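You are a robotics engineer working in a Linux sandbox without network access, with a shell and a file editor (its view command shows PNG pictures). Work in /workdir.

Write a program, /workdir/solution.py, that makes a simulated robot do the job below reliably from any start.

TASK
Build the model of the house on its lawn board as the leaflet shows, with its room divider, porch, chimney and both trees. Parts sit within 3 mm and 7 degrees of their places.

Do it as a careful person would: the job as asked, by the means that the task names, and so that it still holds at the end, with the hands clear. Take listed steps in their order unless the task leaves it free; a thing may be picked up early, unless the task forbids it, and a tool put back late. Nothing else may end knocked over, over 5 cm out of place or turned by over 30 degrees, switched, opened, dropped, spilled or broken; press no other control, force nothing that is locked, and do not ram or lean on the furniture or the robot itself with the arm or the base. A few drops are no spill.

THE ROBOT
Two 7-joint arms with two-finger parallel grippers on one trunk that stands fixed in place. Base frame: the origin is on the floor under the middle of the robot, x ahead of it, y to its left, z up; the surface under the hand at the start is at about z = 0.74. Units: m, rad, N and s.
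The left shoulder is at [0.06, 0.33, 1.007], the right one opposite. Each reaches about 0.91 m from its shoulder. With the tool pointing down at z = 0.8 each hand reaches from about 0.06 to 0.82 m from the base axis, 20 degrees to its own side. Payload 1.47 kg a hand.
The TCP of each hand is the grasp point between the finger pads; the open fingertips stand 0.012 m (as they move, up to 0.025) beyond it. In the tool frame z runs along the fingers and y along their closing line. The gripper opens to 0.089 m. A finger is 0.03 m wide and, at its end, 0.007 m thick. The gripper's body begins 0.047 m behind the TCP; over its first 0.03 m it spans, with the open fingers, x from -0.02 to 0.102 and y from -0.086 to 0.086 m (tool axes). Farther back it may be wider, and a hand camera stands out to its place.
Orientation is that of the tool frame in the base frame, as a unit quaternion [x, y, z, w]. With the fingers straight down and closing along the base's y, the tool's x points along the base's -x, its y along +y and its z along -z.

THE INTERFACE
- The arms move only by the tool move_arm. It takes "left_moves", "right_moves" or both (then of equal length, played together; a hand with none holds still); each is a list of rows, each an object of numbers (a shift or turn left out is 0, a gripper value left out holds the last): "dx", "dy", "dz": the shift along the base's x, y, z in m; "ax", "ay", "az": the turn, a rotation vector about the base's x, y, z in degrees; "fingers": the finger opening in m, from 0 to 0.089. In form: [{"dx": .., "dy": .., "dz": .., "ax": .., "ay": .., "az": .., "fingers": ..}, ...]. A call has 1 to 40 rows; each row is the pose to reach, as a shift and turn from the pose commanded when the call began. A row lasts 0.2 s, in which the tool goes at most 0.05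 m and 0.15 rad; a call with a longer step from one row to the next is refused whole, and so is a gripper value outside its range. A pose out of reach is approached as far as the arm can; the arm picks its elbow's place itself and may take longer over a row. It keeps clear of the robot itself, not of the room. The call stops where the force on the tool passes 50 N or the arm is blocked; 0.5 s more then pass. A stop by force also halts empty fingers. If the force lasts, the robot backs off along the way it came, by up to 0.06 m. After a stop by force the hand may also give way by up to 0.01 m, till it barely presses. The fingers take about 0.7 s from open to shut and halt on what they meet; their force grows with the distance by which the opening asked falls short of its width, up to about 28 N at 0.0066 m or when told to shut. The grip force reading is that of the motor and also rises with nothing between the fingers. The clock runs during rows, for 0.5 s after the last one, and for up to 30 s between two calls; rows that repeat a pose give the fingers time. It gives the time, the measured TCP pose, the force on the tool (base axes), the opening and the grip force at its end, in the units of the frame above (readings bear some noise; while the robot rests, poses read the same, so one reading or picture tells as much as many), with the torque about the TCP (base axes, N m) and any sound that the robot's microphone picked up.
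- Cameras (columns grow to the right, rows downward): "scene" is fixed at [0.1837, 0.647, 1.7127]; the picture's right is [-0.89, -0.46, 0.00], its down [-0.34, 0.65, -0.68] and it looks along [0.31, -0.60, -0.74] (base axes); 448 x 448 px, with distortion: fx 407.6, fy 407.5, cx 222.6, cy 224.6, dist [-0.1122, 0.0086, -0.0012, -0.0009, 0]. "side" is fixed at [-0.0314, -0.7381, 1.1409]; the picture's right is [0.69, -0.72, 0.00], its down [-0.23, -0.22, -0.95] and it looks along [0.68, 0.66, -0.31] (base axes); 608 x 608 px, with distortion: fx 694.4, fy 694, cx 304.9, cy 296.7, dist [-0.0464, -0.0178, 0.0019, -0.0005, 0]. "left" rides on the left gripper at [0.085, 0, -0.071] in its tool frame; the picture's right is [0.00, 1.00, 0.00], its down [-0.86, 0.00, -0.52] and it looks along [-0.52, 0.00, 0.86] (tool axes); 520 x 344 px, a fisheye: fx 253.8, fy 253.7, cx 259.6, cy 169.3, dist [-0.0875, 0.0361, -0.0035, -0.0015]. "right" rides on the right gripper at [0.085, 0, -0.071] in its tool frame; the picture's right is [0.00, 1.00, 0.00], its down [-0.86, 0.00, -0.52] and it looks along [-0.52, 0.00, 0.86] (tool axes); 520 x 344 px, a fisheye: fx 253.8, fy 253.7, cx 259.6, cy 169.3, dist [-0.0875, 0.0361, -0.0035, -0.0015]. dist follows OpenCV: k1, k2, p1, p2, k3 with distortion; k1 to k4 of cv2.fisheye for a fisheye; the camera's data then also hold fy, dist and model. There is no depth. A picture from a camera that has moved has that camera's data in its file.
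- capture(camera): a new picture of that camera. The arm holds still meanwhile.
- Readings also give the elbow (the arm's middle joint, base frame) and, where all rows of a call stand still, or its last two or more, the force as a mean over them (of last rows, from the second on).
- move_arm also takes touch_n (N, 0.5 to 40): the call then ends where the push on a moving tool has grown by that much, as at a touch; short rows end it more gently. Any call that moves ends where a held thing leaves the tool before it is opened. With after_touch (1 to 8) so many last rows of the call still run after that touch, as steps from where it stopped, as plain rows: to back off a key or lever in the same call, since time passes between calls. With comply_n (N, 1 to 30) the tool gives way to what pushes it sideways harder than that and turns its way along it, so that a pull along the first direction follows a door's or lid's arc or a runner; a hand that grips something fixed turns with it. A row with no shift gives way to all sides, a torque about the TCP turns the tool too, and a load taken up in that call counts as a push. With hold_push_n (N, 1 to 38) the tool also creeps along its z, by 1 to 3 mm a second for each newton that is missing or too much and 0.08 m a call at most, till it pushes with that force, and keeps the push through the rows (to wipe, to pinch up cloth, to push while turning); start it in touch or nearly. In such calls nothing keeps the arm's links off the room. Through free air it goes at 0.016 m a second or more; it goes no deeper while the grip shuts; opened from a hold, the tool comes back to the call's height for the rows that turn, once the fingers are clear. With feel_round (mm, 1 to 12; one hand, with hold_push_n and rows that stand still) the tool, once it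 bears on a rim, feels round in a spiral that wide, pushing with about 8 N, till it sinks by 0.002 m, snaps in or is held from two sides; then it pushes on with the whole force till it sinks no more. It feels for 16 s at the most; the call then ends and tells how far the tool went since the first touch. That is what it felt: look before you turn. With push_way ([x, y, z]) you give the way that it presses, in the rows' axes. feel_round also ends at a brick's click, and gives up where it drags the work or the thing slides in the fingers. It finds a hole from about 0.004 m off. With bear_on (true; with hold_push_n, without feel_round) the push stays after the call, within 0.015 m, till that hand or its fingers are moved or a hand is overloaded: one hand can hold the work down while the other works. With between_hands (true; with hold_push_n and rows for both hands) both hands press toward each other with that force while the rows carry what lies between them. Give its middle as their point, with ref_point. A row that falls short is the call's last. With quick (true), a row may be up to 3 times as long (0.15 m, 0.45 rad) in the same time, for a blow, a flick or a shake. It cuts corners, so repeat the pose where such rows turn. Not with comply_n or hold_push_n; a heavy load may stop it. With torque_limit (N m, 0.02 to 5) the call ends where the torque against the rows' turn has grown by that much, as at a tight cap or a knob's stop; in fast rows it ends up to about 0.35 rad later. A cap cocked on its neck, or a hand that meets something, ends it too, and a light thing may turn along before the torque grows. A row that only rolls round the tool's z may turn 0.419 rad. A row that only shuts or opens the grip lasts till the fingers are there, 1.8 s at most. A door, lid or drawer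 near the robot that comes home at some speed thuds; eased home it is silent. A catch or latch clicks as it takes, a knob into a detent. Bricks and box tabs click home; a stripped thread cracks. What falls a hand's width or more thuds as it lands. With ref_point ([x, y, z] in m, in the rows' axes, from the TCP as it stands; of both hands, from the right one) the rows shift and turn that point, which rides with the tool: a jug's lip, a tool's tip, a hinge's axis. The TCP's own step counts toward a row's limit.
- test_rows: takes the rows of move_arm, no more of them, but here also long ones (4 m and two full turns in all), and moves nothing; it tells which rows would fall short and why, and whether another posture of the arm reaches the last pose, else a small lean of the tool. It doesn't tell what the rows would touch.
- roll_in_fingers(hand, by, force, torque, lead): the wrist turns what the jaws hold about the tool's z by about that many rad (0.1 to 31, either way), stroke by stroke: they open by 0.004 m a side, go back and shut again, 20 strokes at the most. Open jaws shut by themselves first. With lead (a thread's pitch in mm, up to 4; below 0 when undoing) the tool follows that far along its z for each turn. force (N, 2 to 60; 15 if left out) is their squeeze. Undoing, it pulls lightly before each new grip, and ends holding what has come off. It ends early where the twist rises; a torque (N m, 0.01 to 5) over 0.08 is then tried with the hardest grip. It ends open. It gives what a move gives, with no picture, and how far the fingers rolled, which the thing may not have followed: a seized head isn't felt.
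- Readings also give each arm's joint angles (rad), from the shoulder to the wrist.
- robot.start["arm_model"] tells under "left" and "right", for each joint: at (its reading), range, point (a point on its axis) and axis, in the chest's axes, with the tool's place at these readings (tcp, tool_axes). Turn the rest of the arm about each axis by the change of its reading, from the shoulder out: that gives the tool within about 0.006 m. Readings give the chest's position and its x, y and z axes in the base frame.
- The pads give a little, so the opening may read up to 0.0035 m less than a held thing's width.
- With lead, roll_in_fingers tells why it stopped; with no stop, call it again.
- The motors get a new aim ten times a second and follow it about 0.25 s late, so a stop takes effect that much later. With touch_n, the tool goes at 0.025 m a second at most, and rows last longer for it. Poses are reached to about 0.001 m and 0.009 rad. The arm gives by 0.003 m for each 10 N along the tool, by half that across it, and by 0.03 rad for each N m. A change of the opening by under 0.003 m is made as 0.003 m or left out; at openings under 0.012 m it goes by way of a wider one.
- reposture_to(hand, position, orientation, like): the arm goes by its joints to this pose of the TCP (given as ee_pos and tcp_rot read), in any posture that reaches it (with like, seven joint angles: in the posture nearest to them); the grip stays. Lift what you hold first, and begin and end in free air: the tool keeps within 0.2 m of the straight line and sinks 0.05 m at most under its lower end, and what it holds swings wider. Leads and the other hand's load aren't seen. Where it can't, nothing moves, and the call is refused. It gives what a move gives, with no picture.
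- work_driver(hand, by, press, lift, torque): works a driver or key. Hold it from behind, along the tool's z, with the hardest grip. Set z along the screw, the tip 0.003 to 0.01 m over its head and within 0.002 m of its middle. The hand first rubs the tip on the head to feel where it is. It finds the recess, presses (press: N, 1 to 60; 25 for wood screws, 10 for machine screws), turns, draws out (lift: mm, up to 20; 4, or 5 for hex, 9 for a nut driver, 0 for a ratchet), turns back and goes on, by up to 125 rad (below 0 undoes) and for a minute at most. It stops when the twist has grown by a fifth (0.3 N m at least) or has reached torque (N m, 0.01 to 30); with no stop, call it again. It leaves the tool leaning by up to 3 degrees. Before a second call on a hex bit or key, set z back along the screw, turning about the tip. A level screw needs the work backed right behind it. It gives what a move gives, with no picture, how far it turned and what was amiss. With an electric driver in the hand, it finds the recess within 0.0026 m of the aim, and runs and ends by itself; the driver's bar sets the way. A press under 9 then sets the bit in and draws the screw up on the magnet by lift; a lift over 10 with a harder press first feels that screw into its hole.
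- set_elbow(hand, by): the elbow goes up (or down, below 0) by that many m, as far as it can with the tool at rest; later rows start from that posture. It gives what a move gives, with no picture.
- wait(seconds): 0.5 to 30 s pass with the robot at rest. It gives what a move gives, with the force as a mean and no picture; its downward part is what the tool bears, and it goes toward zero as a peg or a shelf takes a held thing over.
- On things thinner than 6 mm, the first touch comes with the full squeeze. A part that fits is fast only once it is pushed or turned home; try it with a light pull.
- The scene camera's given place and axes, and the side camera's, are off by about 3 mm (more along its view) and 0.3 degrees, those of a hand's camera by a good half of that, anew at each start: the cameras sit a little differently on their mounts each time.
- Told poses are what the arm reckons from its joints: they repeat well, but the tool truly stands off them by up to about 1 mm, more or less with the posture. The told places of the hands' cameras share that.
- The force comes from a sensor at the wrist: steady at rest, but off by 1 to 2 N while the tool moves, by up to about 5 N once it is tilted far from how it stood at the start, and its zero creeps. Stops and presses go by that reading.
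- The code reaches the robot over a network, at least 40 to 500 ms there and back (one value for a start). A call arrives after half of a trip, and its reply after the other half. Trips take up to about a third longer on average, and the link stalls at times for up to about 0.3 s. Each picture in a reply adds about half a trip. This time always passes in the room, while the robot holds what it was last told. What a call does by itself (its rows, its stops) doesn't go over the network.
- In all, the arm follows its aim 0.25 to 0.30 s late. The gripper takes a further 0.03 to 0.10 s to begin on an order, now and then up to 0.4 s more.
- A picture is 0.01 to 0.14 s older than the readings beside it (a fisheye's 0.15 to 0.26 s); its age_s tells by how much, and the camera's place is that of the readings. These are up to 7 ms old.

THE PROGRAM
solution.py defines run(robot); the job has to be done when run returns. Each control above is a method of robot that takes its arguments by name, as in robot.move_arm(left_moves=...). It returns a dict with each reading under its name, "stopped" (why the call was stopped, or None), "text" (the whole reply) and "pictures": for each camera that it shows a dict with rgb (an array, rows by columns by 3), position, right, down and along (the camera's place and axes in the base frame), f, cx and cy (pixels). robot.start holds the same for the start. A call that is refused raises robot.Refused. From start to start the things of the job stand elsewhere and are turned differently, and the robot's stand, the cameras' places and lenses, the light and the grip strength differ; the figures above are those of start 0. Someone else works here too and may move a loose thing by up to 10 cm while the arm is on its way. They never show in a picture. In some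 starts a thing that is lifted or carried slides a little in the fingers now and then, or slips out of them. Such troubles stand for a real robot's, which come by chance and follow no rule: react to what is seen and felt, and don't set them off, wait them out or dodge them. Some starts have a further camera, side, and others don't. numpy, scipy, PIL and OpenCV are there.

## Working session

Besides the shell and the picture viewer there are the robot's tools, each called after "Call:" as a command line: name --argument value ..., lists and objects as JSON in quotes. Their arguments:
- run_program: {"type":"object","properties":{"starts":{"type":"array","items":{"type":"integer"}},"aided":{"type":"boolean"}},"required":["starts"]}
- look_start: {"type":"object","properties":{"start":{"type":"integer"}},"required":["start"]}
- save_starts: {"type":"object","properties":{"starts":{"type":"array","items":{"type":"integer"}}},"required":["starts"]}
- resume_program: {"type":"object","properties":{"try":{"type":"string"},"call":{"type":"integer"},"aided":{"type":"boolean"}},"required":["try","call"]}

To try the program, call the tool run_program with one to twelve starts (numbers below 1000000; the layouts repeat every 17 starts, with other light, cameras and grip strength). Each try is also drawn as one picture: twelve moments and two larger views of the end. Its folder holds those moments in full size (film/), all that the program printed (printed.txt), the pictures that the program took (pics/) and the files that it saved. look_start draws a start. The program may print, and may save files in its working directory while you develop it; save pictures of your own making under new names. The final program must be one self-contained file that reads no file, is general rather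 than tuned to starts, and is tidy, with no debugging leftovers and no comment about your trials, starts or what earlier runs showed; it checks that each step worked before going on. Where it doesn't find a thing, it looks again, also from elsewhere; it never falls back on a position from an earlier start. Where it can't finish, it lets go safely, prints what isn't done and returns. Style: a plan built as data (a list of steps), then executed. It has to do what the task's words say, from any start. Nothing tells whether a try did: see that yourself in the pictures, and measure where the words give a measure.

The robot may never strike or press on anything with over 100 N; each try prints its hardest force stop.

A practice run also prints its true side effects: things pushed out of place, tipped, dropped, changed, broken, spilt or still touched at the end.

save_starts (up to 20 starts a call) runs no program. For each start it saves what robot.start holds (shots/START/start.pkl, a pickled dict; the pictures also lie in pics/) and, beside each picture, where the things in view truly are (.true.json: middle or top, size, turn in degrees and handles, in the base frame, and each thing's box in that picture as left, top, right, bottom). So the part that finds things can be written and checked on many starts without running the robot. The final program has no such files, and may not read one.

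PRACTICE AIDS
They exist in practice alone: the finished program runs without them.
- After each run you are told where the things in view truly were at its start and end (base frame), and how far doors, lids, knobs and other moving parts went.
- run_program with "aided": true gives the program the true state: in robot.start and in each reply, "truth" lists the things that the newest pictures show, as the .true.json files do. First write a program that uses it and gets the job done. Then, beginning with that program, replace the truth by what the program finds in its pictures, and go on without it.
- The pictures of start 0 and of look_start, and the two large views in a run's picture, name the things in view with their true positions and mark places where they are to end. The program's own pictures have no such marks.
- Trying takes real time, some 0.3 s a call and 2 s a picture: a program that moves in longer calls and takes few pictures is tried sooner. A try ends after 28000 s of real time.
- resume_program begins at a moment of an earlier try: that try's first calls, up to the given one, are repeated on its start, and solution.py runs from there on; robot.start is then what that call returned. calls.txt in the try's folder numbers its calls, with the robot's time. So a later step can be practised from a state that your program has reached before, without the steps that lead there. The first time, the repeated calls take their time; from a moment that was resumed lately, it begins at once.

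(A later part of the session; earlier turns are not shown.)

```bash
cd /workdir; cat src/6_planner.py
```

```text
# ---------------------------------------------------------------------------- planning

FLYING_HEIGHT = 0.26    # over the table, where an arm may change its posture
STAND_OFF = 0.045       # from a grasp, where the hand takes its last look
PUSHING_HEIGHTS = (0.5, 6, 12, 19, 21, 30, 45, 60, 80)      # of the fingertips over the table, in mm

# Where a pinched point may lie on the pads (aside of their middle, short of their tips; mm), and at what cost.
ON_POINT = {(0, 12): 0, (0, 7): 0.6, (5, 7): 0.8, (5, 4.5): 1.6, (10, 3.5): 2.5, (12.5, 2.5): 3.5}
ON_RIM = {(0, 12): 0, (0, 7): 0.3, (0, 4): 0.6, (0, 1): 1, (0, -2): 1.6, (0, -5): 2.5}
ON_SHEET = {(0, 7): 0, (0, 3): 0.3, (0, 1.5): 0.8, (7, 1.5): 1.3, (12, 1.5): 2}


@dataclass(eq=False)
class Pinch:
    """A way to hold a part, in its own frame and in millimetres."""
    across: float           # its width between the pads
    points: list            # the middles between the pads
    pads: dict
    sweep: int = 50         # degrees by which the hand may lean either way round the closing line
    closing: tuple = (0, 1, 0)
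    side: tuple = (0, 0, 1)     # from where the hand comes
    snug: tuple = (0, 0, 0)     # a last step of the open fingers, up against a shoulder of the part

    @property
    def width(self):
        return self.across * MM

    @property
    def opening(self):
        return min(self.width + (0.014 if self.across > 30 else 0.011), WIDE_OPEN)

    @cached_property
    def grasps(self):
        """Poses of the tool in the part's frame, and how much worse each holds it than the best."""
        axes = np.array([np.cross(self.closing, self.side), self.closing, self.side]).T
        pads = {(way * aside, depth): cost for (aside, depth), cost in self.pads.items() for way in (1, -1)}
        holds, costs = [], []
        for point, angle, (aside, depth), flip in itertools.product(
                self.points, range(-self.sweep, self.sweep + 1, 10), pads, (0, 180)):
            rotation = axes @ about(Y, angle) @ about(Z, flip) @ DOWN
            pad = np.array([aside * MM, 0, finger_reach(self.width) - depth * MM])
            holds.append(pose(np.array(point) * MM - rotation @ pad, rotation))
            costs.append(pads[aside, depth] + (np.hypot(*point[:2]) / 50) ** 2)
        return np.array(holds), np.array(costs)


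def by_rim(xs, z, across=8, sweep=50):
    return Pinch(across, [(x, 0, z) for x in xs], ON_RIM, sweep)


def by_height(xs, height, sweep=0, pads=ON_SHEET):
    return Pinch(height, [(x, 0, height / 2) for x in xs], pads, sweep, (0, 0, 1), (0, 1, 0))


def by_eave(side):
    down = unit(np.array([0, side, -PITCH]))
    return Pinch(4.7, [(x, 56 * side, 14.65) for x in (0, -35, 35)], ON_RIM, 30, tuple(np.cross(X, down)), tuple(down))


# The first pinch of a part suits its seat; the others are for picking it up where that one can't.
LONG_WALL = by_rim((0, -28, 28, -56, 56), 65), by_rim((-62, 62), 62, sweep=100)
BY_TRUNK = Pinch(8, [(0, 0, 9)], ON_POINT, 130)
PINCHES = {
    "divider": [by_rim((0, -28, 28), 58), by_rim((-33, 33), 55, sweep=100), by_height((0, -18, 18), 68)],
    "door": [by_rim((0,), 41, sweep=90), Pinch(24, [(0, 0, 41), (0, 0, 30), (0, 0, 18)], ON_SHEET, 100, (1, 0, 0)),
             by_height((0,), 52, 90)],
    "doorway wall": [*LONG_WALL, by_height((-43, 43), 75)],
    "window wall": [*LONG_WALL, by_height((0, -25, 25, -45, 45), 75)],
    "gable": [Pinch(8, [(0, 0, 95), (-28, 0, 80), (28, 0, 80)], ON_RIM), by_rim((-43, 43), 68, sweep=100),
              Pinch(80, [(0, 0, -10.5)], {(0, 3): 0, (0, 1.5): 0.5}, 0, (1, 0, 0), (0, 1, 0), (0, 0, 5.5))],
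    "column": [Pinch(10, [(0, 0, 44)], ON_POINT, 100), Pinch(10, [(0, 0, 12), (0, 0, 28)], ON_POINT, 130),
               by_height((0,), 64, 0, {(0, 3.5): 0, (7, 3.5): 0.5, (12, 3.5): 1})],
    "canopy": [Pinch(80, [(0, 0, 5)], ON_SHEET), Pinch(46, [(0, y, 5) for y in (0, -20, 20)], ON_SHEET, 100, (1, 0, 0)),
               Pinch(80, [(-11, 0, 5), (11, 0, 5)], ON_SHEET, 100),
               Pinch(10, [(11, y, 5) for y in (0, -28, 28)], ON_RIM, 100, (0, 0, 1), (1, 0, 0))],
    "roof": [by_rim((0, -25, 25, -50, 50), 57, 9.6), by_eave(1), by_eave(-1)],
    "chimney": [Pinch(22, [(0, 0, 133)], ON_POINT, 100),
                Pinch(17.7, [(0, 0, z) for z in (105, 70, 35, 12)], ON_POINT, 130)],
    "maple": [Pinch(38, [(0, 0, 45)], ON_POINT, 100), BY_TRUNK],
    "fir": [Pinch(34, [(0, 0, 31)], ON_POINT, 100), Pinch(27, [(0, 0, 48)], ON_POINT, 100), BY_TRUNK],
}


def backed(tool, distance):
    return shifted(tool, -distance * tool[:3, 2])


class Envelope:
    """The room that the gripper needs at some opening, and to shut from there to some width."""

    def __init__(self, opening, fingers=1.5 * MM, body=4 * MM, width=None):
        self.boxes = gripper_boxes(opening)
        self.boxes += np.where(np.arange(len(self.boxes)) < 4, fingers, body)[:, None, None] * [[-1], [1]]
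        self.boxes[:2, 1, 2] = finger_reach(width) + 0.5 * MM if width else self.boxes[:2, 1, 2]
        corners = np.vstack([list(itertools.product(*box.T)) for box in self.boxes])
        self.corners = corners[ConvexHull(corners).vertices]

    @property
    def cloud(self):
        return np.vstack([np.mgrid[tuple(slice(a, b, 1j * (2 + (b - a) // 0.012)) for a, b in box.T)].reshape(3, -1).T
                          for box in self.boxes])

    def extent(self, tools, axis):
        """The corners' coordinates along an axis of the base."""
        return tools[..., axis, :3] @ self.corners.T + tools[..., axis, 3:]

    def hits(self, tool, cloud):
        points = within(self.corners, tool, cloud, 0)
        return any(np.all((points > low) & (points < high), axis=1).any() for low, high in self.boxes)


@dataclass
class Transfer:
    """A way for one hand to move a part."""
    hand: Hand
    pinch: Pinch
    start: np.ndarray       # the part's pose before
    goal: np.ndarray        # and after
    hold: np.ndarray        # the tool's pose in the part's frame
    joints: np.ndarray      # the posture in which the hand arrives over the part
    descent: list           # the tool's poses from there to its stand-off
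    route: list             # and from over the start to over the goal


class Planner:
    """Chooses hands, grasps and paths that keep clear of what is in the scene."""

    def __init__(self, scene, hands):
        self.scene, self.hands, self.tried = scene, hands, []

    def ascent(self, hand, tool):
        """Poses from this one up to the flying height, drawing in as far as the arm needs to."""
        path, top = [tool], self.scene.table + FLYING_HEIGHT
        limit = max(0.96, hand.arm.stretch(tool))
        while path[-1][2, 3] < top - MM:
            tool = shifted(tool, Z * min(0.04, top - tool[2, 3]))
            while hand.arm.stretch(tool) > limit:
                tool = shifted(tool, 0.005 * unit((hand.arm.shoulder - tool[:3, 3]) * [1, 1, 0]))
            path.append(tool)
        return path

    def strain(self, tools, envelope, farthest):
        """How awkward poses of the tool are for each hand; infinite where they can't be had."""
        tilt = np.degrees(np.arccos(np.clip(-tools[..., 2, 2], -1, 1)))
        heights = envelope.extent(tools, 2) - self.scene.table
        room = np.all((heights > 0) & (envelope.extent(tools, 0) < farthest + 0.15 * heights), axis=-1)
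        costs = []
        for hand in self.hands:
            stretch = hand.arm.stretch(tools)
            cost = (tilt / 35) ** 2 + (np.maximum(stretch - 0.9, 0) / 0.05) ** 2 + 0.5 * stretch \
                + np.maximum(np.abs(hand.arm.roll(tools)) - 2.3, 0) * 2
            costs.append(np.where(room & (stretch < 0.985), cost, np.inf))
        return np.array(costs)

    def options(self, part, pinch, frames):
        """The part's poses that look like these, the tool's poses for each grasp of them, and their strain."""
        alike = (np.asarray(frames)[:, None] @ part.symmetries()).reshape(-1, 4, 4)
        tools = alike @ pinch.grasps[0][:, None]
        board = self.scene.stands["board"]
        farthest = np.maximum((alike[:, 0, :3] @ part.shape.hull.T + alike[:, 0, 3:]).max(axis=1, keepdims=True),
                              apply(board.frame, board.shape.hull)[:, 0].max()) + 0.055
        return alike, tools, self.strain(tools, Envelope(pinch.opening, 0.5 * MM, width=pinch.width), farthest)

    def effort(self, part, frame):
        """The least strain with which a part can be held at some pose."""
        pinch = PINCHES[part.name][0]
        return np.min(self.options(part, pinch, [frame])[2].min(axis=(0, 2)) + pinch.grasps[1])

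    def is_covered(self, part, ignoring=()):
        """Whether something loose lies on a part."""
        return any(touches(part.shape, shifted(part.frame, Z * lift * MM), apply(other.frame, other.shape.cloud), -MM)
                   for other in self.scene.strays if other not in (part, *ignoring) for lift in (8, 16, 24, 32))

    def transfers(self, part, starts, goals, ignoring=(), hands=None, besides=()):
        """Ways to move a part from one of some poses to one of some others, the easiest first."""
        if not len(starts) or not len(goals) or np.array_equal(starts[0], part.frame) and self.is_covered(part, ignoring):
            return
        cloud = self.scene.cloud(without=(part, *ignoring))
        for pinch in PINCHES[part.name]:
            yield from self.transfers_by(pinch, hands or self.hands, part, starts, goals, np.vstack([cloud, *besides]), cloud)

    def transfers_by(self, pinch, hands, part, starts, goals, *clouds):
        holds, penalties = pinch.grasps
        penalties = np.array([penalties + sum(0.5 * (np.abs(holds - hold)[:, 2].max(axis=1) < 0.003)
                                              for *whose, hold in self.tried if whose == [part, hand])
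                              + (0 if hand in hands else np.inf) for hand in self.hands])
        shut, spread = Envelope(pinch.width + 1.5 * MM, 0, 2 * MM), Envelope(pinch.opening, width=pinch.width)
        frames, tools, costs = zip(*(self.options(part, pinch, each) for each in (starts, goals)))
        totals = costs[0].min(axis=2) + costs[1].min(axis=2) + penalties

        @lru_cache(maxsize=None)
        def is_free(end, grasp, index):
            tool = tools[end][grasp, index]
            return not any(spread.hits(each, clouds[end]) for each in (
                tool, backed(tool, STAND_OFF / 2), backed(tool, STAND_OFF), shifted(tool, 0.02 * Z), shifted(tool, 0.05 * Z)))

        routes = 0
        while totals.min() < np.inf and routes < 25:
            side, grasp = np.unravel_index(totals.argmin(), totals.shape)
            hand, (first, second) = self.hands[side], (cost[side, grasp] for cost in costs)
            rolls = [hand.arm.roll(each[grasp]) for each in tools]
            pairs = first[:, None] + second + 0.15 * np.abs(rolls[0][:, None] - rolls[1])
            i, j = np.unravel_index(pairs.argmin(), pairs.shape)
            pick, place = tools[0][grasp, i], tools[1][grasp, j]
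            if shut.hits(holds[grasp], part.shape.cloud):
                first[:] = np.inf
            elif not is_free(0, grasp, i):
                first[i] = np.inf
            elif not is_free(1, grasp, j) or hand.arm.posture(place) is None:
                second[j] = np.inf
            elif not (arrival := self.arrival(hand, pick, spread, clouds[0])):
                first[i] = np.inf
            else:
                second[j], routes = np.inf, routes + 1
                route = self.route(hand, part.shape, holds[grasp], pick, place, arrival[0], pinch.opening, clouds[1])
                if route:
                    start = frames[0][i - i % len(part.symmetries())]
                    hold = inverse(start) @ pick
                    yield Transfer(hand, pinch, start, place @ inverse(hold), hold, *arrival[1:], route)
            totals[side, grasp] = first.min() + second.min() + penalties[side, grasp]

    def can_lift(self, part, frame, ignoring=()):
        return any(self.transfers(part, [frame], [shifted(frame, 0.2 * Z - 0.1 * X)], ignoring))

    def detours(self, part, spots, ignoring=(), onward=None):
        """Ways to lay a part on one of some spots; with onward, on one from which that finds a way."""
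        for first in range(0, len(spots) * self.can_lift(part, part.frame, ignoring), 12):
            goals = spots[first:first + 12]
            if onward:
                goals = [plan.start for plan in itertools.islice(onward(goals, ignoring), 3)]
            yield from self.transfers(part, [part.frame], goals, ignoring)

    def meetings(self, part, giver):
        """Poses in which one hand may hold a part out to the other."""
        point = max(0.48, self.scene.area[0, 0] + 0.07), 0, self.scene.table + 0.21
        flips = (0,) if len(part.symmetries()) > 1 else (0, 180)
        for heading, tilt, flip in itertools.product((0, 25, -25), (45, 62), flips):
            meeting = pose(rotation=about(Z, heading) @ about(X, tilt * giver.outward) @ about(Z, flip))
            yield shifted(meeting, point - apply(meeting, part.shape.middle))

    def takeover(self, part, giver, pinch, meeting, hold, goals, ignoring=(), margin=0.005):
        """A way for the other hand to take a part that is held out on to one of some poses, or None."""
        body = Envelope(pinch.opening, margin, 2 * margin).cloud
        takers = [hand for hand in self.hands if hand is not giver]
        return next(self.transfers(part, [meeting], goals, ignoring, takers, [apply(meeting @ hold, body)]), None)

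    def handovers(self, part, starts, goals, ignoring=()):
        """Ways for one hand to hold a part out so that the other can take it on to one of some poses."""
        if part.shape.radius > 0.05 and any(self.can_lift(part, start, ignoring) for start in starts[:3]):
            for giver, meeting in itertools.chain(*zip(*([(hand, each) for each in self.meetings(part, hand)]
                                                         for hand in self.hands))):
                for plan in itertools.islice(self.transfers(part, starts, [meeting], ignoring, [giver]), 4):
                    if self.takeover(part, giver, plan.pinch, plan.goal, plan.hold, goals, ignoring):
                        yield plan

    def stroke(self, point, way, axes, opening, headings, cloud):
        """A hand, its pose with the fingertips at a point, and its arrival there, for a push along a way; or None."""
        envelope = Envelope(opening)
        for lean, heading, hand in itertools.product((0, 15, 30), headings, self.hands[::1 if point[1] > 0 else -1]):
            tool = pose(rotation=axes @ about(Z, 90) @ about(Y, -lean) @ about(Z, heading) @ DOWN)
            corners = apply(tool, envelope.corners)
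            tool = shifted(tool, point - corners[corners[:, 2] < corners[:, 2].min() + MM].mean(axis=0))
            path = [tool, *trace([tool, shifted(tool, way)], 0.01)]
            if hand.arm.stretch(np.array(path)).max() < 0.98 and not any(envelope.hits(each, cloud) for each in path):
                arrival = self.arrival(hand, tool, envelope, self.scene.cloud())
                if arrival and hand.arm.follow(path, arrival[0]) is not None:
                    return hand, tool, arrival

    def room(self, part, frame, cloud):
        """How far a part at some pose is from the points of a cloud that stand up beside it, 5 cm at most."""
        beside = cloud[cloud[:, 2] > apply(frame, part.shape.hull)[:, 2].min() + 3 * MM]
        return part.shape.depth(within(part.shape.hull, frame, beside, 0.05)).min(initial=0.05)

    def escapes(self, part, cloud):
        """Ways along which a part could slide to where it has more room, the most promising first."""
        low, high = np.sort([*self.scene.area, part.middle[:2]], axis=0)[::2]
        stands = [thing for thing in self.scene.around(part) if thing.name in self.scene.stands]
        ways, found = [stand.frame[:3, :3] @ about(Z, degrees) @ X for degrees in range(0, 360, 45)
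                       for stand in stands or [self.scene.stands["board"]]], []
        for way in ways:
            doubt = 0.025 * sum(whose == [part] and way @ old > 0.9 for *whose, old in self.tried)
            for length in np.arange(1, 17) / 100:
                end = part.middle + length * way
                if np.any((end[:2] < low - MM) | (end[:2] > high + MM)):
                    break
                if touches(part.shape, shifted(part.frame, length * way + 3 * MM * Z), cloud, -2.5 * MM):
                    found.append((0.1 + doubt + 0.02 * way[0], 0.04 * way, None))     # a nudge may still free it
                    break
                if length in (0.02, 0.03, 0.05, 0.08, 0.12, 0.16):
                    frame = self.scene.dropped(part, shifted(part.frame, (length - 0.005) * way))
                    cost = 0.1 * length + 0.2 * max(end[0] - 0.62, 0) - self.room(part, frame, cloud)
                    found.append((cost + doubt, length * way, frame))
        found.sort(key=lambda each: each[0])
        yield from (way for _, way, frame in found[:10] if frame is not None and self.can_lift(part, frame))
        yield from (way for _, way, _ in found)

    def contacts(self, part, way):
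        """Where the shut fingertips may start, beside a part or on it, how far short of it, and turned how far."""
        way, centre = unit(way), apply(part.frame, part.shape.centre)
        points = apply(part.frame, part.shape.cloud)
        points = points[np.abs((points - centre) @ np.cross(Z, way)) < 0.015]
        for height, (half, turns) in itertools.product(PUSHING_HEIGHTS, ((0.007, (90, -90)), (0.015, (0, 180)))):
            level = self.scene.table + height * MM
            if np.any(points[:, 2] > level + 4 * MM):
                back = ((points[points[:, 2] > level] - centre) @ way).min() - half - 0.006
                yield np.r_[(centre + back * way)[:2], level], 0.006, turns
        top = apply(part.frame, part.shape.facing(part.frame[2, :3]))
        point = top[np.argmin(np.linalg.norm((top - centre)[:, :2], axis=1) - 0.1 * top[:, 2])]
        for aside in (0 * X, X, -X, Y, -Y):
            yield point + 0.005 * aside, 0, (90, -90, 0, 180)

    def slides(self, part):
        """Ways to slide a part that can't be pinched, the fingertips' run-up (none from above), and their stroke."""
        cloud, axes = self.scene.cloud(without=[part]), self.scene.stands["board"].frame[:3, :3]
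        for way in self.escapes(part, cloud):
            bearing = np.degrees(np.arctan2(-way @ axes[:, 0], way @ axes[:, 1]))
            for point, run_up, turns in self.contacts(part, way):
                if stroke := self.stroke(point, way + run_up * unit(way), axes, 0, np.add(turns, bearing), cloud):
                    yield way, run_up, stroke

    def arrival(self, hand, pick, envelope, cloud):
        """The posture at a grasp, that at the flying height over it, and the way down to the stand-off."""
        path = self.ascent(hand, backed(pick, STAND_OFF))
        if len(path) < 3:
            path.append(backed(path[-1], 0.08))
        low = hand.arm.posture(pick)
        high = None if low is None else hand.arm.follow(path, low)
        if high is not None and not any(envelope.hits(tool, cloud) for tool in path):
            return low, high, path[::-1]

    def route(self, hand, shape, hold, pick, place, joints, opening, cloud):
        """The lowest free way over from one grasp pose to another that the arm can follow, or None."""
        if np.all(np.less(gap(pick, place), (0.015, 12))):
            return [shifted(pick, 0.012 * Z), shifted(place, 0.014 * Z)]
        change = Rotation.from_matrix(place[:3, :3] @ pick[:3, :3].T)
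        spin = (2 * np.arctan2(*change.as_quat()[2:]) + np.pi) % (2 * np.pi) - np.pi
        lean = turn_vector(turn(-spin * Z) @ change.as_matrix())
        envelope, inward = Envelope(opening, 0.01, 0.01), unit((hand.arm.shoulder - pick[:3, 3]) * [1, 1, 0])
        for spin, bow in itertools.product((spin, spin - 2 * np.pi * np.sign(spin)), (0, 0.08)):
            count = 2 + int(max(gap(pick, place)[0] / 0.03, (abs(spin) + np.linalg.norm(lean)) / 0.13))
            path = np.array([pose(between(pick, place, share)[:3, 3] + bow * np.sin(np.pi * share) * inward,
                                  turn(share * spin * Z) @ turn(share * lean) @ pick[:3, :3])
                             for share in np.linspace(0, 1, count)])
            path[:, 2, 3] += 0.03
            if hand.arm.stretch(path).max() > 0.99 or hand.arm.follow(path, joints) is None:
                continue
            for tool in path:
                while envelope.hits(tool, cloud) or touches(shape, tool @ inverse(hold), cloud, 0.015) \
                        or min(envelope.extent(tool, 2).min(), apply(tool @ inverse(hold), shape.hull)[:, 2].min()) \
                        < self.scene.table + 0.015:
                    tool[2, 3] += 0.01
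            steps = np.abs(np.arange(count)[:, None] - np.arange(count))
            path[:, 2, 3] = np.max(path[:, 2, 3] - 0.012 * np.maximum(steps - 1, 0), axis=1)
            if hand.arm.stretch(path).max() < 0.99 and hand.arm.follow([*path, place], joints) is not None:
                return list(path)

    def onward(self, hand, part, goal):
        """The way for a part that is in the hand already."""
        hold = inverse(part.local)
        return self.route(hand, part.shape, hold, hand.frame, goal @ hold, hand.joints, hand.width,
                          self.scene.cloud(without=[part]))

    def restings(self, hand, part, spots):
        """Poses on some spots, and ways there, in which a hand can let go of the part that it holds."""
        goals = (np.array(spots).reshape(-1, 1, 4, 4) @ part.symmetries()).reshape(-1, 4, 4)
        envelope, cloud = Envelope(hand.pinch.opening, 0.5 * MM), self.scene.cloud(without=[part])
        costs = self.strain(goals @ inverse(part.local), envelope, 1)[self.hands.index(hand)]
        for k in np.argsort(costs)[:40]:
            if costs[k] < np.inf and not envelope.hits(goals[k] @ inverse(part.local), cloud):
                if route := self.onward(hand, part, goals[k]):
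                    yield goals[k], route

    def spots(self, part, reserved):
        """Free places on the table for a part: first as it lies now, but turned anyhow, and the roomiest first."""
        cell, (low, high) = 0.005, self.scene.area
        taken = np.vstack([self.scene.cloud(without=[part]), *reserved])[:, :2]
        free = np.ones(((high - low) / cell + 1).astype(int), np.uint8)
        cells = ((taken - low) / cell).astype(int)
        free[tuple(cells[np.all((cells >= 0) & (cells < free.shape), axis=1)].T)] = 0
        room = cv2.distanceTransform(free, cv2.DIST_L2, 3) * cell
        grid = np.mgrid[low[0]:high[0]:0.02, low[1]:high[1]:0.02].reshape(2, -1).T
        ups, spots = part.symmetries()[:, :3, :3] @ part.frame[2, :3], []
        for attitude in sorted(part.attitudes(), key=lambda rotation: -np.max(ups @ rotation[2])):
            found = []
            for degrees in range(0, 360, 30):
                frame = part.resting(about(Z, degrees) @ attitude, self.scene.table)
                outline = apply(frame, part.shape.cloud[::len(part.shape.cloud) // 80])[:, :2]
                places = grid[np.all((grid + outline.min(axis=0) > low) & (grid + outline.max(axis=0) < high), axis=1)]
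                cells = ((places[:, None] + outline - low) / cell).astype(int)
                clear = np.minimum(room[cells[..., 0], cells[..., 1]].min(axis=1), 0.05)
                worth = np.minimum(clear, places[:, 0] + outline[:, 0].min() - low[0] + 0.02) \
                    - 0.05 * np.linalg.norm(places - part.middle[:2], axis=1) - 0.2 * np.maximum(places[:, 0] - 0.62, 0)
                found += [(worth[k], shifted(frame, np.r_[places[k], 0]))
                          for k in np.argsort(-worth)[:90:6] if clear[k] > 0.02]
            spots += [frame for _, frame in sorted(found, key=lambda pair: -pair[0])[:96]]
        return spots

    def lookout(self, hand, point):
        """A pose of the tool from which its camera watches a point from the side, and the posture there."""
        for degrees, distance in itertools.product((70, 50, 90), (0.23, 0.27)):
            rotation = about(Z, -hand.outward * degrees)
            tool = pose(np.r_[point[:2], self.scene.table + 0.235] - distance * rotation[:, 0],
                        rotation @ about(Y, -25) @ DOWN)
            joints = hand.arm.posture(tool)
            if joints is not None:
                yield tool, joints
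```

```bash
cd /workdir; cat src/3_vision.py
```

```text
# ---------------------------------------------------------------------------- the gripper

def finger_reach(opening):
    """How far the fingertips stand beyond the TCP."""
    return np.sqrt(0.055 ** 2 - (opening / 2 - 0.009) ** 2) - 0.0292


@lru_cache(maxsize=None)
def finger_shape(opening):
    """The two fingers in the tool's frame."""
    inner, tip = opening / 2 / MM + 0.2, finger_reach(opening) / MM - 2.5
    outline = [(-16, tip - 40), (16, tip - 40), (16, tip - 2.7), (13.3, tip), (-13.3, tip), (-16, tip - 2.7)]
    return Shape([solid for side in (-1, 1) for solid in (
        plate(outline, (side * inner, side * (inner + 5.9)), "black"),
        box((-8, 8), (side * (inner + 4), side * (inner + 12.7)), (tip - 40, tip - 8), "black"))])


def gripper_boxes(opening):
    """Boxes around the fingers, knuckles, body, camera and wrist: lower and upper corners."""
    inner, tip = opening / 2 / MM, finger_reach(opening) / MM
    boxes = []
    for half, ys, zs in ((15, (0, 7), (tip - 42, tip)), (10, (0, 14), (tip - 42, tip - 8)),
                         (18, (3, 20), (tip - 58, tip - 41)), (18, (3, 34), (-50, tip - 52)),
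                         (12, (3, 44), (-60, tip - 59))):
        for side in (-1, 1):
            low, high = sorted(side * (inner + y) for y in ys)
            boxes.append([(-half, low, zs[0]), (half, high, zs[1])])
    boxes += [[(-22, -58, -75), (22, 58, -46)], [(-38, -58, -140), (38, 58, -70)],
              [(66, -24, -98), (106, 24, -56)], [(30, -10, -135), (85, 10, -85)],
              [(-68, -24, -135), (-30, 24, -95)], [(-48, -48, -200), (48, 48, -135)],
              [(-85, -85, -310), (85, 85, -200)]]
    return np.array(boxes) * MM


@lru_cache(maxsize=None)
def gripper_shade(opening):
    """All of the gripper that can hide something from a camera, fingers apart."""
    boxes = gripper_boxes(opening)[4:-1] / MM
    return Shape([box(*zip(*corners), "black") for corners in boxes], spacing=20 * MM)


# ---------------------------------------------------------------------------- vision

COLOUR_TABLE = np.array(list(COLOURS.values()))
TABLE_COLOUR, BLACK, UNKNOWN = COLOUR_NAMES.index("table"), COLOUR_NAMES.index("black"), -1
COARSE = 2          # pixels to a cell of the colour maps


class View:
    """One picture of a hand camera."""

    def __init__(self, picture, correction):
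        axes = np.array([picture["right"], picture["down"], picture["along"]]).T
        self.frame = pose(picture["position"], Rotation.from_matrix(axes).as_matrix()) @ correction
        self.image = np.asarray(picture["rgb"], np.float32)
        self.focal = np.array([picture["f"], picture.get("fy", picture["f"])])
        self.centre = np.array([picture["cx"], picture["cy"]])
        self.distortion = np.append(np.asarray(picture["dist"])[::-1], 1)
        self.grey, self.table, self.grippers = None, None, []
        self._maps = None

    @property
    def origin(self):
        return self.frame[:3, 3]

    def project(self, points):
        local = (points - self.origin) @ self.frame[:3, :3]
        aside = np.hypot(local[..., 0], local[..., 1]) + 1e-12
        angle = np.minimum(np.arctan2(aside, local[..., 2]), 1.5)
        scale = angle * np.polyval(self.distortion, angle ** 2) / aside
        return local[..., :2] * scale[..., None] * self.focal + self.centre

    def rays(self, pixels):
        flat = (pixels - self.centre) / self.focal
        bent = np.linalg.norm(flat, axis=-1, keepdims=True)
        angles = np.linspace(0, 1.5, 300)
        angle = np.interp(bent, angles * np.polyval(self.distortion, angles ** 2), angles)
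        return np.concatenate([unit(flat) * np.sin(angle), np.cos(angle)], axis=-1) @ self.frame[:3, :3].T

    def shows(self, pixels, border=0):
        size = np.array(self.image.shape[1::-1]) - 1
        inside = np.all((pixels >= border) & (pixels <= size - border), axis=-1)
        return inside & (np.linalg.norm(pixels - self.centre, axis=-1) < 250 - border)

    def colours(self, pixels):
        maps = pixels.astype(np.float32)
        return cv2.remap(self.image, maps[..., 0], maps[..., 1], cv2.INTER_LINEAR,
                         borderMode=cv2.BORDER_REPLICATE)

    def tints(self, colours):
        logs = np.log(colours * (140 / self.grey) + 6) - np.log(146)
        return np.stack([logs[..., 0] - logs[..., 1], logs[..., 2] - logs[..., 1], logs.mean(axis=-1)], axis=-1)

    def likeness(self, colours, kinds, shade=0):
        """How much colours look like those of the kit, from 0 to 1; shade is an allowance for dark ones."""
        table = COLOUR_TABLE[kinds]
        misfit = self.tints(colours) - table[..., :3]
        misfit = np.sum((misfit / table[..., 3:] / (1 + shade * np.maximum(-misfit[..., 2:], 0))) ** 2, axis=-1)
        return np.where(kinds == UNKNOWN, 0.5, 1 / (1 + (misfit / 9) ** 2))

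    def cast(self, rays, things):
        """Distance, colour and surface normal of what the model holds along these rays."""
        distance = np.where(rays[:, 2] < -0.05, (self.table - self.origin[2]) / np.minimum(rays[:, 2], -0.05), 9.0)
        colour = np.where(distance < 9, TABLE_COLOUR, UNKNOWN)
        normal = np.tile(Z, (len(rays), 1))
        for thing in dict.fromkeys((*things, *self.grippers)):
            towards = thing.middle - self.origin
            near = np.flatnonzero(towards @ towards - np.maximum(rays @ towards, 0) ** 2 < thing.shape.radius ** 2)
            if len(near):
                rotation = thing.frame[:3, :3]
                reach, kind, facing = thing.shape.cast(apply(inverse(thing.frame), self.origin), rays[near] @ rotation)
                first = reach < distance[near]
                near = near[first]
                distance[near], normal[near] = reach[first], facing[first] @ rotation.T
                colour[near] = kind[first]
        return distance, colour, normal

    def balance(self, things, widths, with_tint):
        """Adjusts grey, the table's colour in this picture, by those pixels that look as expected."""
        pixels = np.mgrid[10:self.image.shape[1]:12, 10:self.image.shape[0]:12].reshape(2, -1).T
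        rays = self.rays(pixels)
        distance, kinds, _ = self.cast(rays, things)
        usable = self.shows(pixels, 8) & (kinds != BLACK) & (distance < 0.6) \
            & (self.origin[0] + distance * rays[:, 0] > 0.42)
        colours = self.colours(pixels[None])[0][usable]
        for width in widths:
            misfit = self.tints(colours) - COLOUR_TABLE[kinds[usable], :3]
            alike = (np.abs(misfit[:, :2]).max(axis=1) < width) & (colours[:, 1] > 50)
            if alike.sum() > 20:
                red, blue, bright = np.median(misfit[alike], axis=0)
                self.grey = self.grey * np.exp(bright + with_tint * (np.array([red, 0, blue]) - (red + blue) / 3))

    def maps(self):
        """Rays of a coarse grid of pixels, and the likeness of each cell to each colour."""
        if self._maps is None:
            small = cv2.resize(self.image, None, fx=1 / COARSE, fy=1 / COARSE, interpolation=cv2.INTER_AREA)
            cells = np.stack(np.meshgrid(*map(np.arange, small.shape[1::-1])), axis=-1)
            pixels = (cells + 0.5) * COARSE - 0.5
            likeness = self.likeness(small[:, :, None], np.arange(len(COLOURS)))
            self._maps = self.rays(pixels), self.shows(pixels), likeness.astype(np.float32)
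        return self._maps


def find_edges(view, thing, things, reach, shade=0):
    """Points on a thing's visible edges, their sideways directions in pixels per metre, how many
    pixels that way the picture has its edge, and how much each can be trusted."""
    shape = thing.shape
    sight = apply(inverse(thing.frame), view.origin) - shape.edge_points
    first, second = (np.sum(normals * sight, axis=1) > 0 for normals in shape.edge_normals)
    span = np.linalg.norm(np.cross(shape.edge_ways, sight), axis=1) / np.sum(sight ** 2, axis=1)
    spacing = 4 if shape.radius > 0.09 else 2
    keep = ((first != second) | (first & shape.edge_sharp)) & (shape.edge_rank * span * view.focal[0] > spacing)
    points, ways = apply(thing.frame, shape.edge_points[keep]), shape.edge_ways[keep] @ thing.frame[:3, :3].T
    keep = view.shows(view.project(points), 4)
    points, ways = points[keep], ways[keep]

    sight = points - view.origin
    distance = np.linalg.norm(sight, axis=1)
    aside = unit(np.cross(sight, ways))
    nudge = aside * (distance * 1.5 / view.focal[0])[:, None]
    hit = view.cast(unit(np.vstack([sight, sight - nudge, sight + nudge])), things)
    depth, kinds, normals = (np.split(values, 3) for values in hit)
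    differ = (kinds[1] != kinds[2]) | (np.sum(normals[1] * normals[2], axis=1) < 0.8) \
        | (np.abs(depth[1] - depth[2]) > 0.01)
    keep = (depth[0] > distance - 0.5 * MM) & differ & ((kinds[1] != BLACK) | (kinds[2] != BLACK))
    if not keep.any():
        return np.zeros((0, 3)), np.zeros((0, 3)), np.zeros(0), np.zeros(0), np.zeros(0, bool)
    points, ways, aside, before, after = (v[keep] for v in (points, ways, aside, kinds[1], kinds[2]))

    pixels = view.project(points)
    along = unit(view.project(points + 0.1 * MM * ways) - pixels)
    across = along[:, ::-1] * [1, -1]
    scale = np.sum((view.project(points + 0.1 * MM * aside) - pixels) * across, axis=1) / (0.1 * MM)
    across *= np.sign(scale)[:, None]
    steps = np.arange(-reach - 2.5, reach + 2.6, 0.5)
    lines = pixels[:, None] + steps[:, None] * across[:, None]
    colours = sum(view.colours(lines + k * along[:, None]) for k in (-1, 0, 1)) / 3
    change = np.linalg.norm(colours[:, 4:] - colours[:, :-4], axis=2)
    lower, middle, upper = change[:, 2:-4], change[:, 3:-3], change[:, 4:-2]
    likely = (view.likeness(colours[:, :-10], before[:, None], shade) + 0.1) \
        * (view.likeness(colours[:, 10:], after[:, None], shade) + 0.1)
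    worth = middle / (middle + 20) * np.sqrt(likely) * ((middle >= lower) & (middle > upper) & (middle > 5))
    best = np.arange(len(points)), np.argmax(worth / (1 + (steps[5:-5] / reach) ** 2), axis=1)
    finer = 0.25 * (lower - upper)[best] / np.minimum((lower + upper - 2 * middle)[best], -1e-6)
    offsets = steps[5:-5][best[1]] + np.clip(finer, -0.25, 0.25)
    return points, aside * np.abs(scale)[:, None], offsets, worth[best], before != after


class Freedom:
    """Things, or a camera, that may be off as one: by about shift (mm) and tilt (degrees)."""

    def __init__(self, members, shift, tilt, axes=np.eye(3), pivot=None):
        self.members, self.axes = members, axes
        self.pivot = members[0].middle if pivot is None else pivot
        self.spread = np.r_[np.ones(3) * MM * shift, np.ones(3) * np.radians(tilt)]

    def slopes(self, points, ways):
        return np.hstack([ways @ self.axes, np.cross(points - self.pivot, ways) @ self.axes])

    def moved(self, frame, change):
        return shifted(turned(frame, turn(self.axes @ change[3:]), self.pivot), self.axes @ change[:3])


def fit(freedoms, views, things, reaches=(8, 5, 3, 2, 2)):
    """Moves things and cameras until the model's edges lie on those in the pictures.

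    Gives, for each of the things, how many of its edge points were found and how many were sought.
    """
    starts = {member: member.frame for freedom in freedoms for member in freedom.members}
    movers = [member for member in starts if isinstance(member, Thing)]
    pairs, things = list(itertools.product(views, movers)), [*movers, *things]
    stiffness = np.diag(np.concatenate([freedom.spread for freedom in freedoms]) ** -2)
    change = np.zeros(len(stiffness))
    for reach in reaches:
        found = [find_edges(view, thing, things, reach) for view, thing in pairs]
        slopes = np.vstack([np.hstack([each.slopes(*edges[:2]) * ((thing in each.members) - (view in each.members))
                                       for each in freedoms]) for (view, thing), edges in zip(pairs, found)])
        offsets, worth, distinct = (np.concatenate([edges[k] for edges in found]) for k in (2, 3, 4))
        step = np.zeros(len(change))
        for width in np.geomspace(reach, max(0.7, reach / 4), 5):
            weights = worth / (1 + ((offsets - slopes @ step) / width) ** 2) ** 2
            step = np.linalg.solve(slopes.T @ (slopes * weights[:, None]) + stiffness,
                                   slopes.T @ (weights * offsets) - stiffness @ change)
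        change += step
        for member, frame in starts.items():
            for freedom, share in zip(freedoms, change.reshape(-1, 6)):
                frame = freedom.moved(frame, share) if member in freedom.members else frame
            member.frame = frame
    agree = distinct & (np.abs(offsets - slopes @ step) < 1.3) & (worth > 0.15)
    owners = np.repeat([movers.index(thing) for _, thing in pairs], [len(edges[0]) for edges in found])
    return {thing: np.array([agree[owners == k].sum(), distinct[owners == k].sum()]) for k, thing in enumerate(movers)}


def support(thing, views, things):
    """By how many the edge points of a thing that the pictures bear out exceed those that they don't."""
    found = (find_edges(view, thing, things, 2, shade=1.2)[2:] for view in views)
    return sum(distinct @ (2 * worth * np.exp(-offsets ** 2 / 2) - 0.6) for offsets, worth, distinct in found)


def visible(view, points, things):
    sight = points - view.origin
    free = view.cast(unit(sight), things)[0] > np.linalg.norm(sight, axis=1) - 1.5 * MM
    return free & view.shows(view.project(points))


def colour_match(group, views, things, count=200):
    """The share of a group's visible surface that has the right colour, and its size in pixels."""
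    right = size = 0
    for view, thing in itertools.product(views, group):
        shape, frame = thing.shape, thing.frame
        points, normals = apply(frame, shape.points[:count]), shape.normals[:count] @ frame[:3, :3].T
        sight = view.origin - points
        pixels = np.maximum(np.sum(sight * normals, axis=1), 0) / np.linalg.norm(sight, axis=1) ** 3 \
            * shape.area / count * view.focal[0] ** 2 * visible(view, points, [*group, *things])
        right += pixels @ view.likeness(view.colours(view.project(points)[None])[0], shape.point_colours[:count])
        size += pixels.sum()
    return right / max(size, 1), size


class Evidence:
    """How much better a group of things would explain a picture, within some bounds, than the rest of the model."""

    def __init__(self, view, others, bounds):
        self.view = view
        self.rays, valid, likeness = view.maps()
        depth, colour, _ = view.cast(self.rays.reshape(-1, 3), others)
        self.depth, colour = depth.reshape(valid.shape), colour.reshape(valid.shape)
        spots = (view.origin + self.rays * self.depth[..., None])[..., :2]
        self.inside = np.all((spots > bounds[0]) & (spots < bounds[1] + 0.03), axis=-1)
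        outline = cv2.morphologyEx(colour.astype(np.int16), cv2.MORPH_GRADIENT, np.ones((3, 3), np.uint8)) > 0
        expected = np.take_along_axis(likeness, colour[..., None], axis=2)
        gain = likeness - np.maximum(expected, 0.35)
        doubtful = outline | (spots[..., 0] < bounds[0, 0])
        self.gain = np.where(doubtful[..., None], np.minimum(gain, 0), gain) * (valid & (colour != BLACK))[..., None]

    def seeds(self, colour):
        """Origins and directions of the rays to the cells that have this colour and are unexplained."""
        cells = cv2.erode((self.gain[..., colour] > 0.3).astype(np.uint8), np.ones((2, 2), np.uint8))
        rays = self.rays[(cells > 0) & self.inside]
        return np.hstack([np.tile(self.view.origin, (len(rays), 1)), rays])

    def score(self, points, normals, colours, areas):
        """The gain, in pixels, from surface points of several trial poses."""
        view = self.view
        sight = view.origin - points
        distance = np.linalg.norm(sight, axis=-1)
        cells = np.floor((view.project(points) + 0.5) / COARSE).astype(int)
        column, row = (np.clip(cells[..., k], 0, self.depth.shape[1 - k] - 1) for k in (0, 1))
        seen = (column == cells[..., 0]) & (row == cells[..., 1]) & (distance < self.depth[row, column] + 0.006)
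        pixels = np.maximum(np.sum(sight * normals, axis=-1), 0) / distance ** 3 * areas * view.focal[0] ** 2
        return np.sum(self.gain[row, column, colours] * pixels * seen, axis=-1)


class Search:
    """Looks for a group of things by their colours, trying many poses of the first of them."""

    def __init__(self, group, views, things, bounds):
        self.bounds, self.random = bounds, np.random.default_rng(int(views[-1].image.sum()))
        self.evidence = [Evidence(view, [thing for thing in things if thing not in group], bounds) for view in views]
        self.places = [np.eye(4) if thing is group[0] else inverse(group[0].frame) @ thing.frame for thing in group]
        count = 150 if len(group) == 1 else 80
        parts = [(apply(place, shape.points[:count]), shape.normals[:count] @ place[:3, :3].T,
                  shape.point_colours[:count], np.full(count, shape.area / count))
                 for place, shape in zip(self.places, (thing.shape for thing in group))]
        self.points, self.normals, self.colours, self.areas = map(np.concatenate, zip(*parts))
        self.middle, self.is_round = group[0].shape.middle, TURNS_ALIKE.get(group[0].name, 2) > 2
        self.odds = group[0].odds
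        self.axis = np.outer((0, 2), self.middle)

    def rate(self, frames):
        """The gain, in pixels, at each of these poses."""
        rotations = np.swapaxes(frames[:, :3, :3], 1, 2)
        points, normals = self.points @ rotations + frames[:, None, :3, 3], self.normals @ rotations
        return np.sum([each.score(points, normals, self.colours, self.areas) for each in self.evidence], axis=0)

    def guesses(self, rests, count=4000):
        """Poses, turned and slid from resting ones, that cover a pixel of one of the group's main colours."""
        shares = np.bincount(self.colours, self.areas * (self.colours != COLOUR_NAMES.index("soil")))
        colours, found = np.flatnonzero(shares > 0.4 * shares.max()), [np.zeros((0, 4, 4))]
        for colour in colours:
            seeds = np.vstack([each.seeds(colour) for each in self.evidence])
            if len(seeds):
                seeds, frames, points = (self.random.choice(each, count // len(colours))
                                         for each in (seeds, rests, self.points[self.colours == colour]))
                frames[:, :3, :3] = turn(self.random.uniform(0, 2 * np.pi, (len(frames), 1)) * Z) @ frames[:, :3, :3]
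                points = np.einsum("nij,nj->ni", frames[:, :3, :3], points)
                reach = (points[:, 2] + frames[:, 2, 3] - seeds[:, 2]) / seeds[:, 5]
                frames[:, :2, 3] = (seeds[:, :3] + reach[:, None] * seeds[:, 3:] - points)[:, :2]
                found.append(frames)
        return np.concatenate(found)

    def best(self, frames, count):
        """The few of these poses that gain most, within the bounds, unlike each other and spread out; best first."""
        middles = frames[:, :3, :3] @ self.middle + frames[:, :3, 3]
        inside = np.all((middles[:, :2] > self.bounds[0]) & (middles[:, :2] < self.bounds[1]), axis=1)
        frames, middles, chosen = frames[inside], middles[inside], []
        gains = self.rate(frames) if len(frames) else np.zeros(0)
        for k in np.argsort(-np.minimum(gains, gains * self.odds(middles)))[:2000]:
            rivals = [other for other in chosen if np.linalg.norm(middles[other] - middles[k]) < 0.06]
            if len(chosen) < count and len(rivals) < count / 2 and all(self.differ(*frames[[k, other]]) for other in rivals):
                chosen.append(k)
        return frames[chosen]

    def differ(self, first, second):
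        """Whether two poses are unlike, whichever way the thing is turned round its own axis."""
        return np.abs(apply(first, self.axis) - apply(second, self.axis)).max() > 0.012 \
            or not self.is_round and abs(first[:3, 0] @ second[:3, 0]) < 0.92

    def improve(self, frames, shift, tilt, keep=12, rounds=7, tries=30):
        """Lets the best few poses climb by ever smaller random steps; best first."""
        best = self.best(frames, keep)
        for size in np.geomspace(1, 0.12, rounds) if len(best) else ():
            steps = self.random.normal(size=(len(best) * tries, 6)) * np.r_[np.array(shift) * MM, np.radians(tilt)] * size
            steps[::tries] = 0
            trials = np.repeat(best, tries, axis=0)
            middles = trials[:, :3, :3] @ self.middle + trials[:, :3, 3] + steps[:, :3]
            trials[:, :3, :3] = turn(steps[:, 3:]) @ trials[:, :3, :3]
            trials[:, :3, 3] = middles - trials[:, :3, :3] @ self.middle
            gains = self.rate(trials).reshape(len(best), tries)
            best = trials.reshape(len(best), tries, 4, 4)[np.arange(len(best)), gains.argmax(axis=1)]
        return self.best(best, keep)
```

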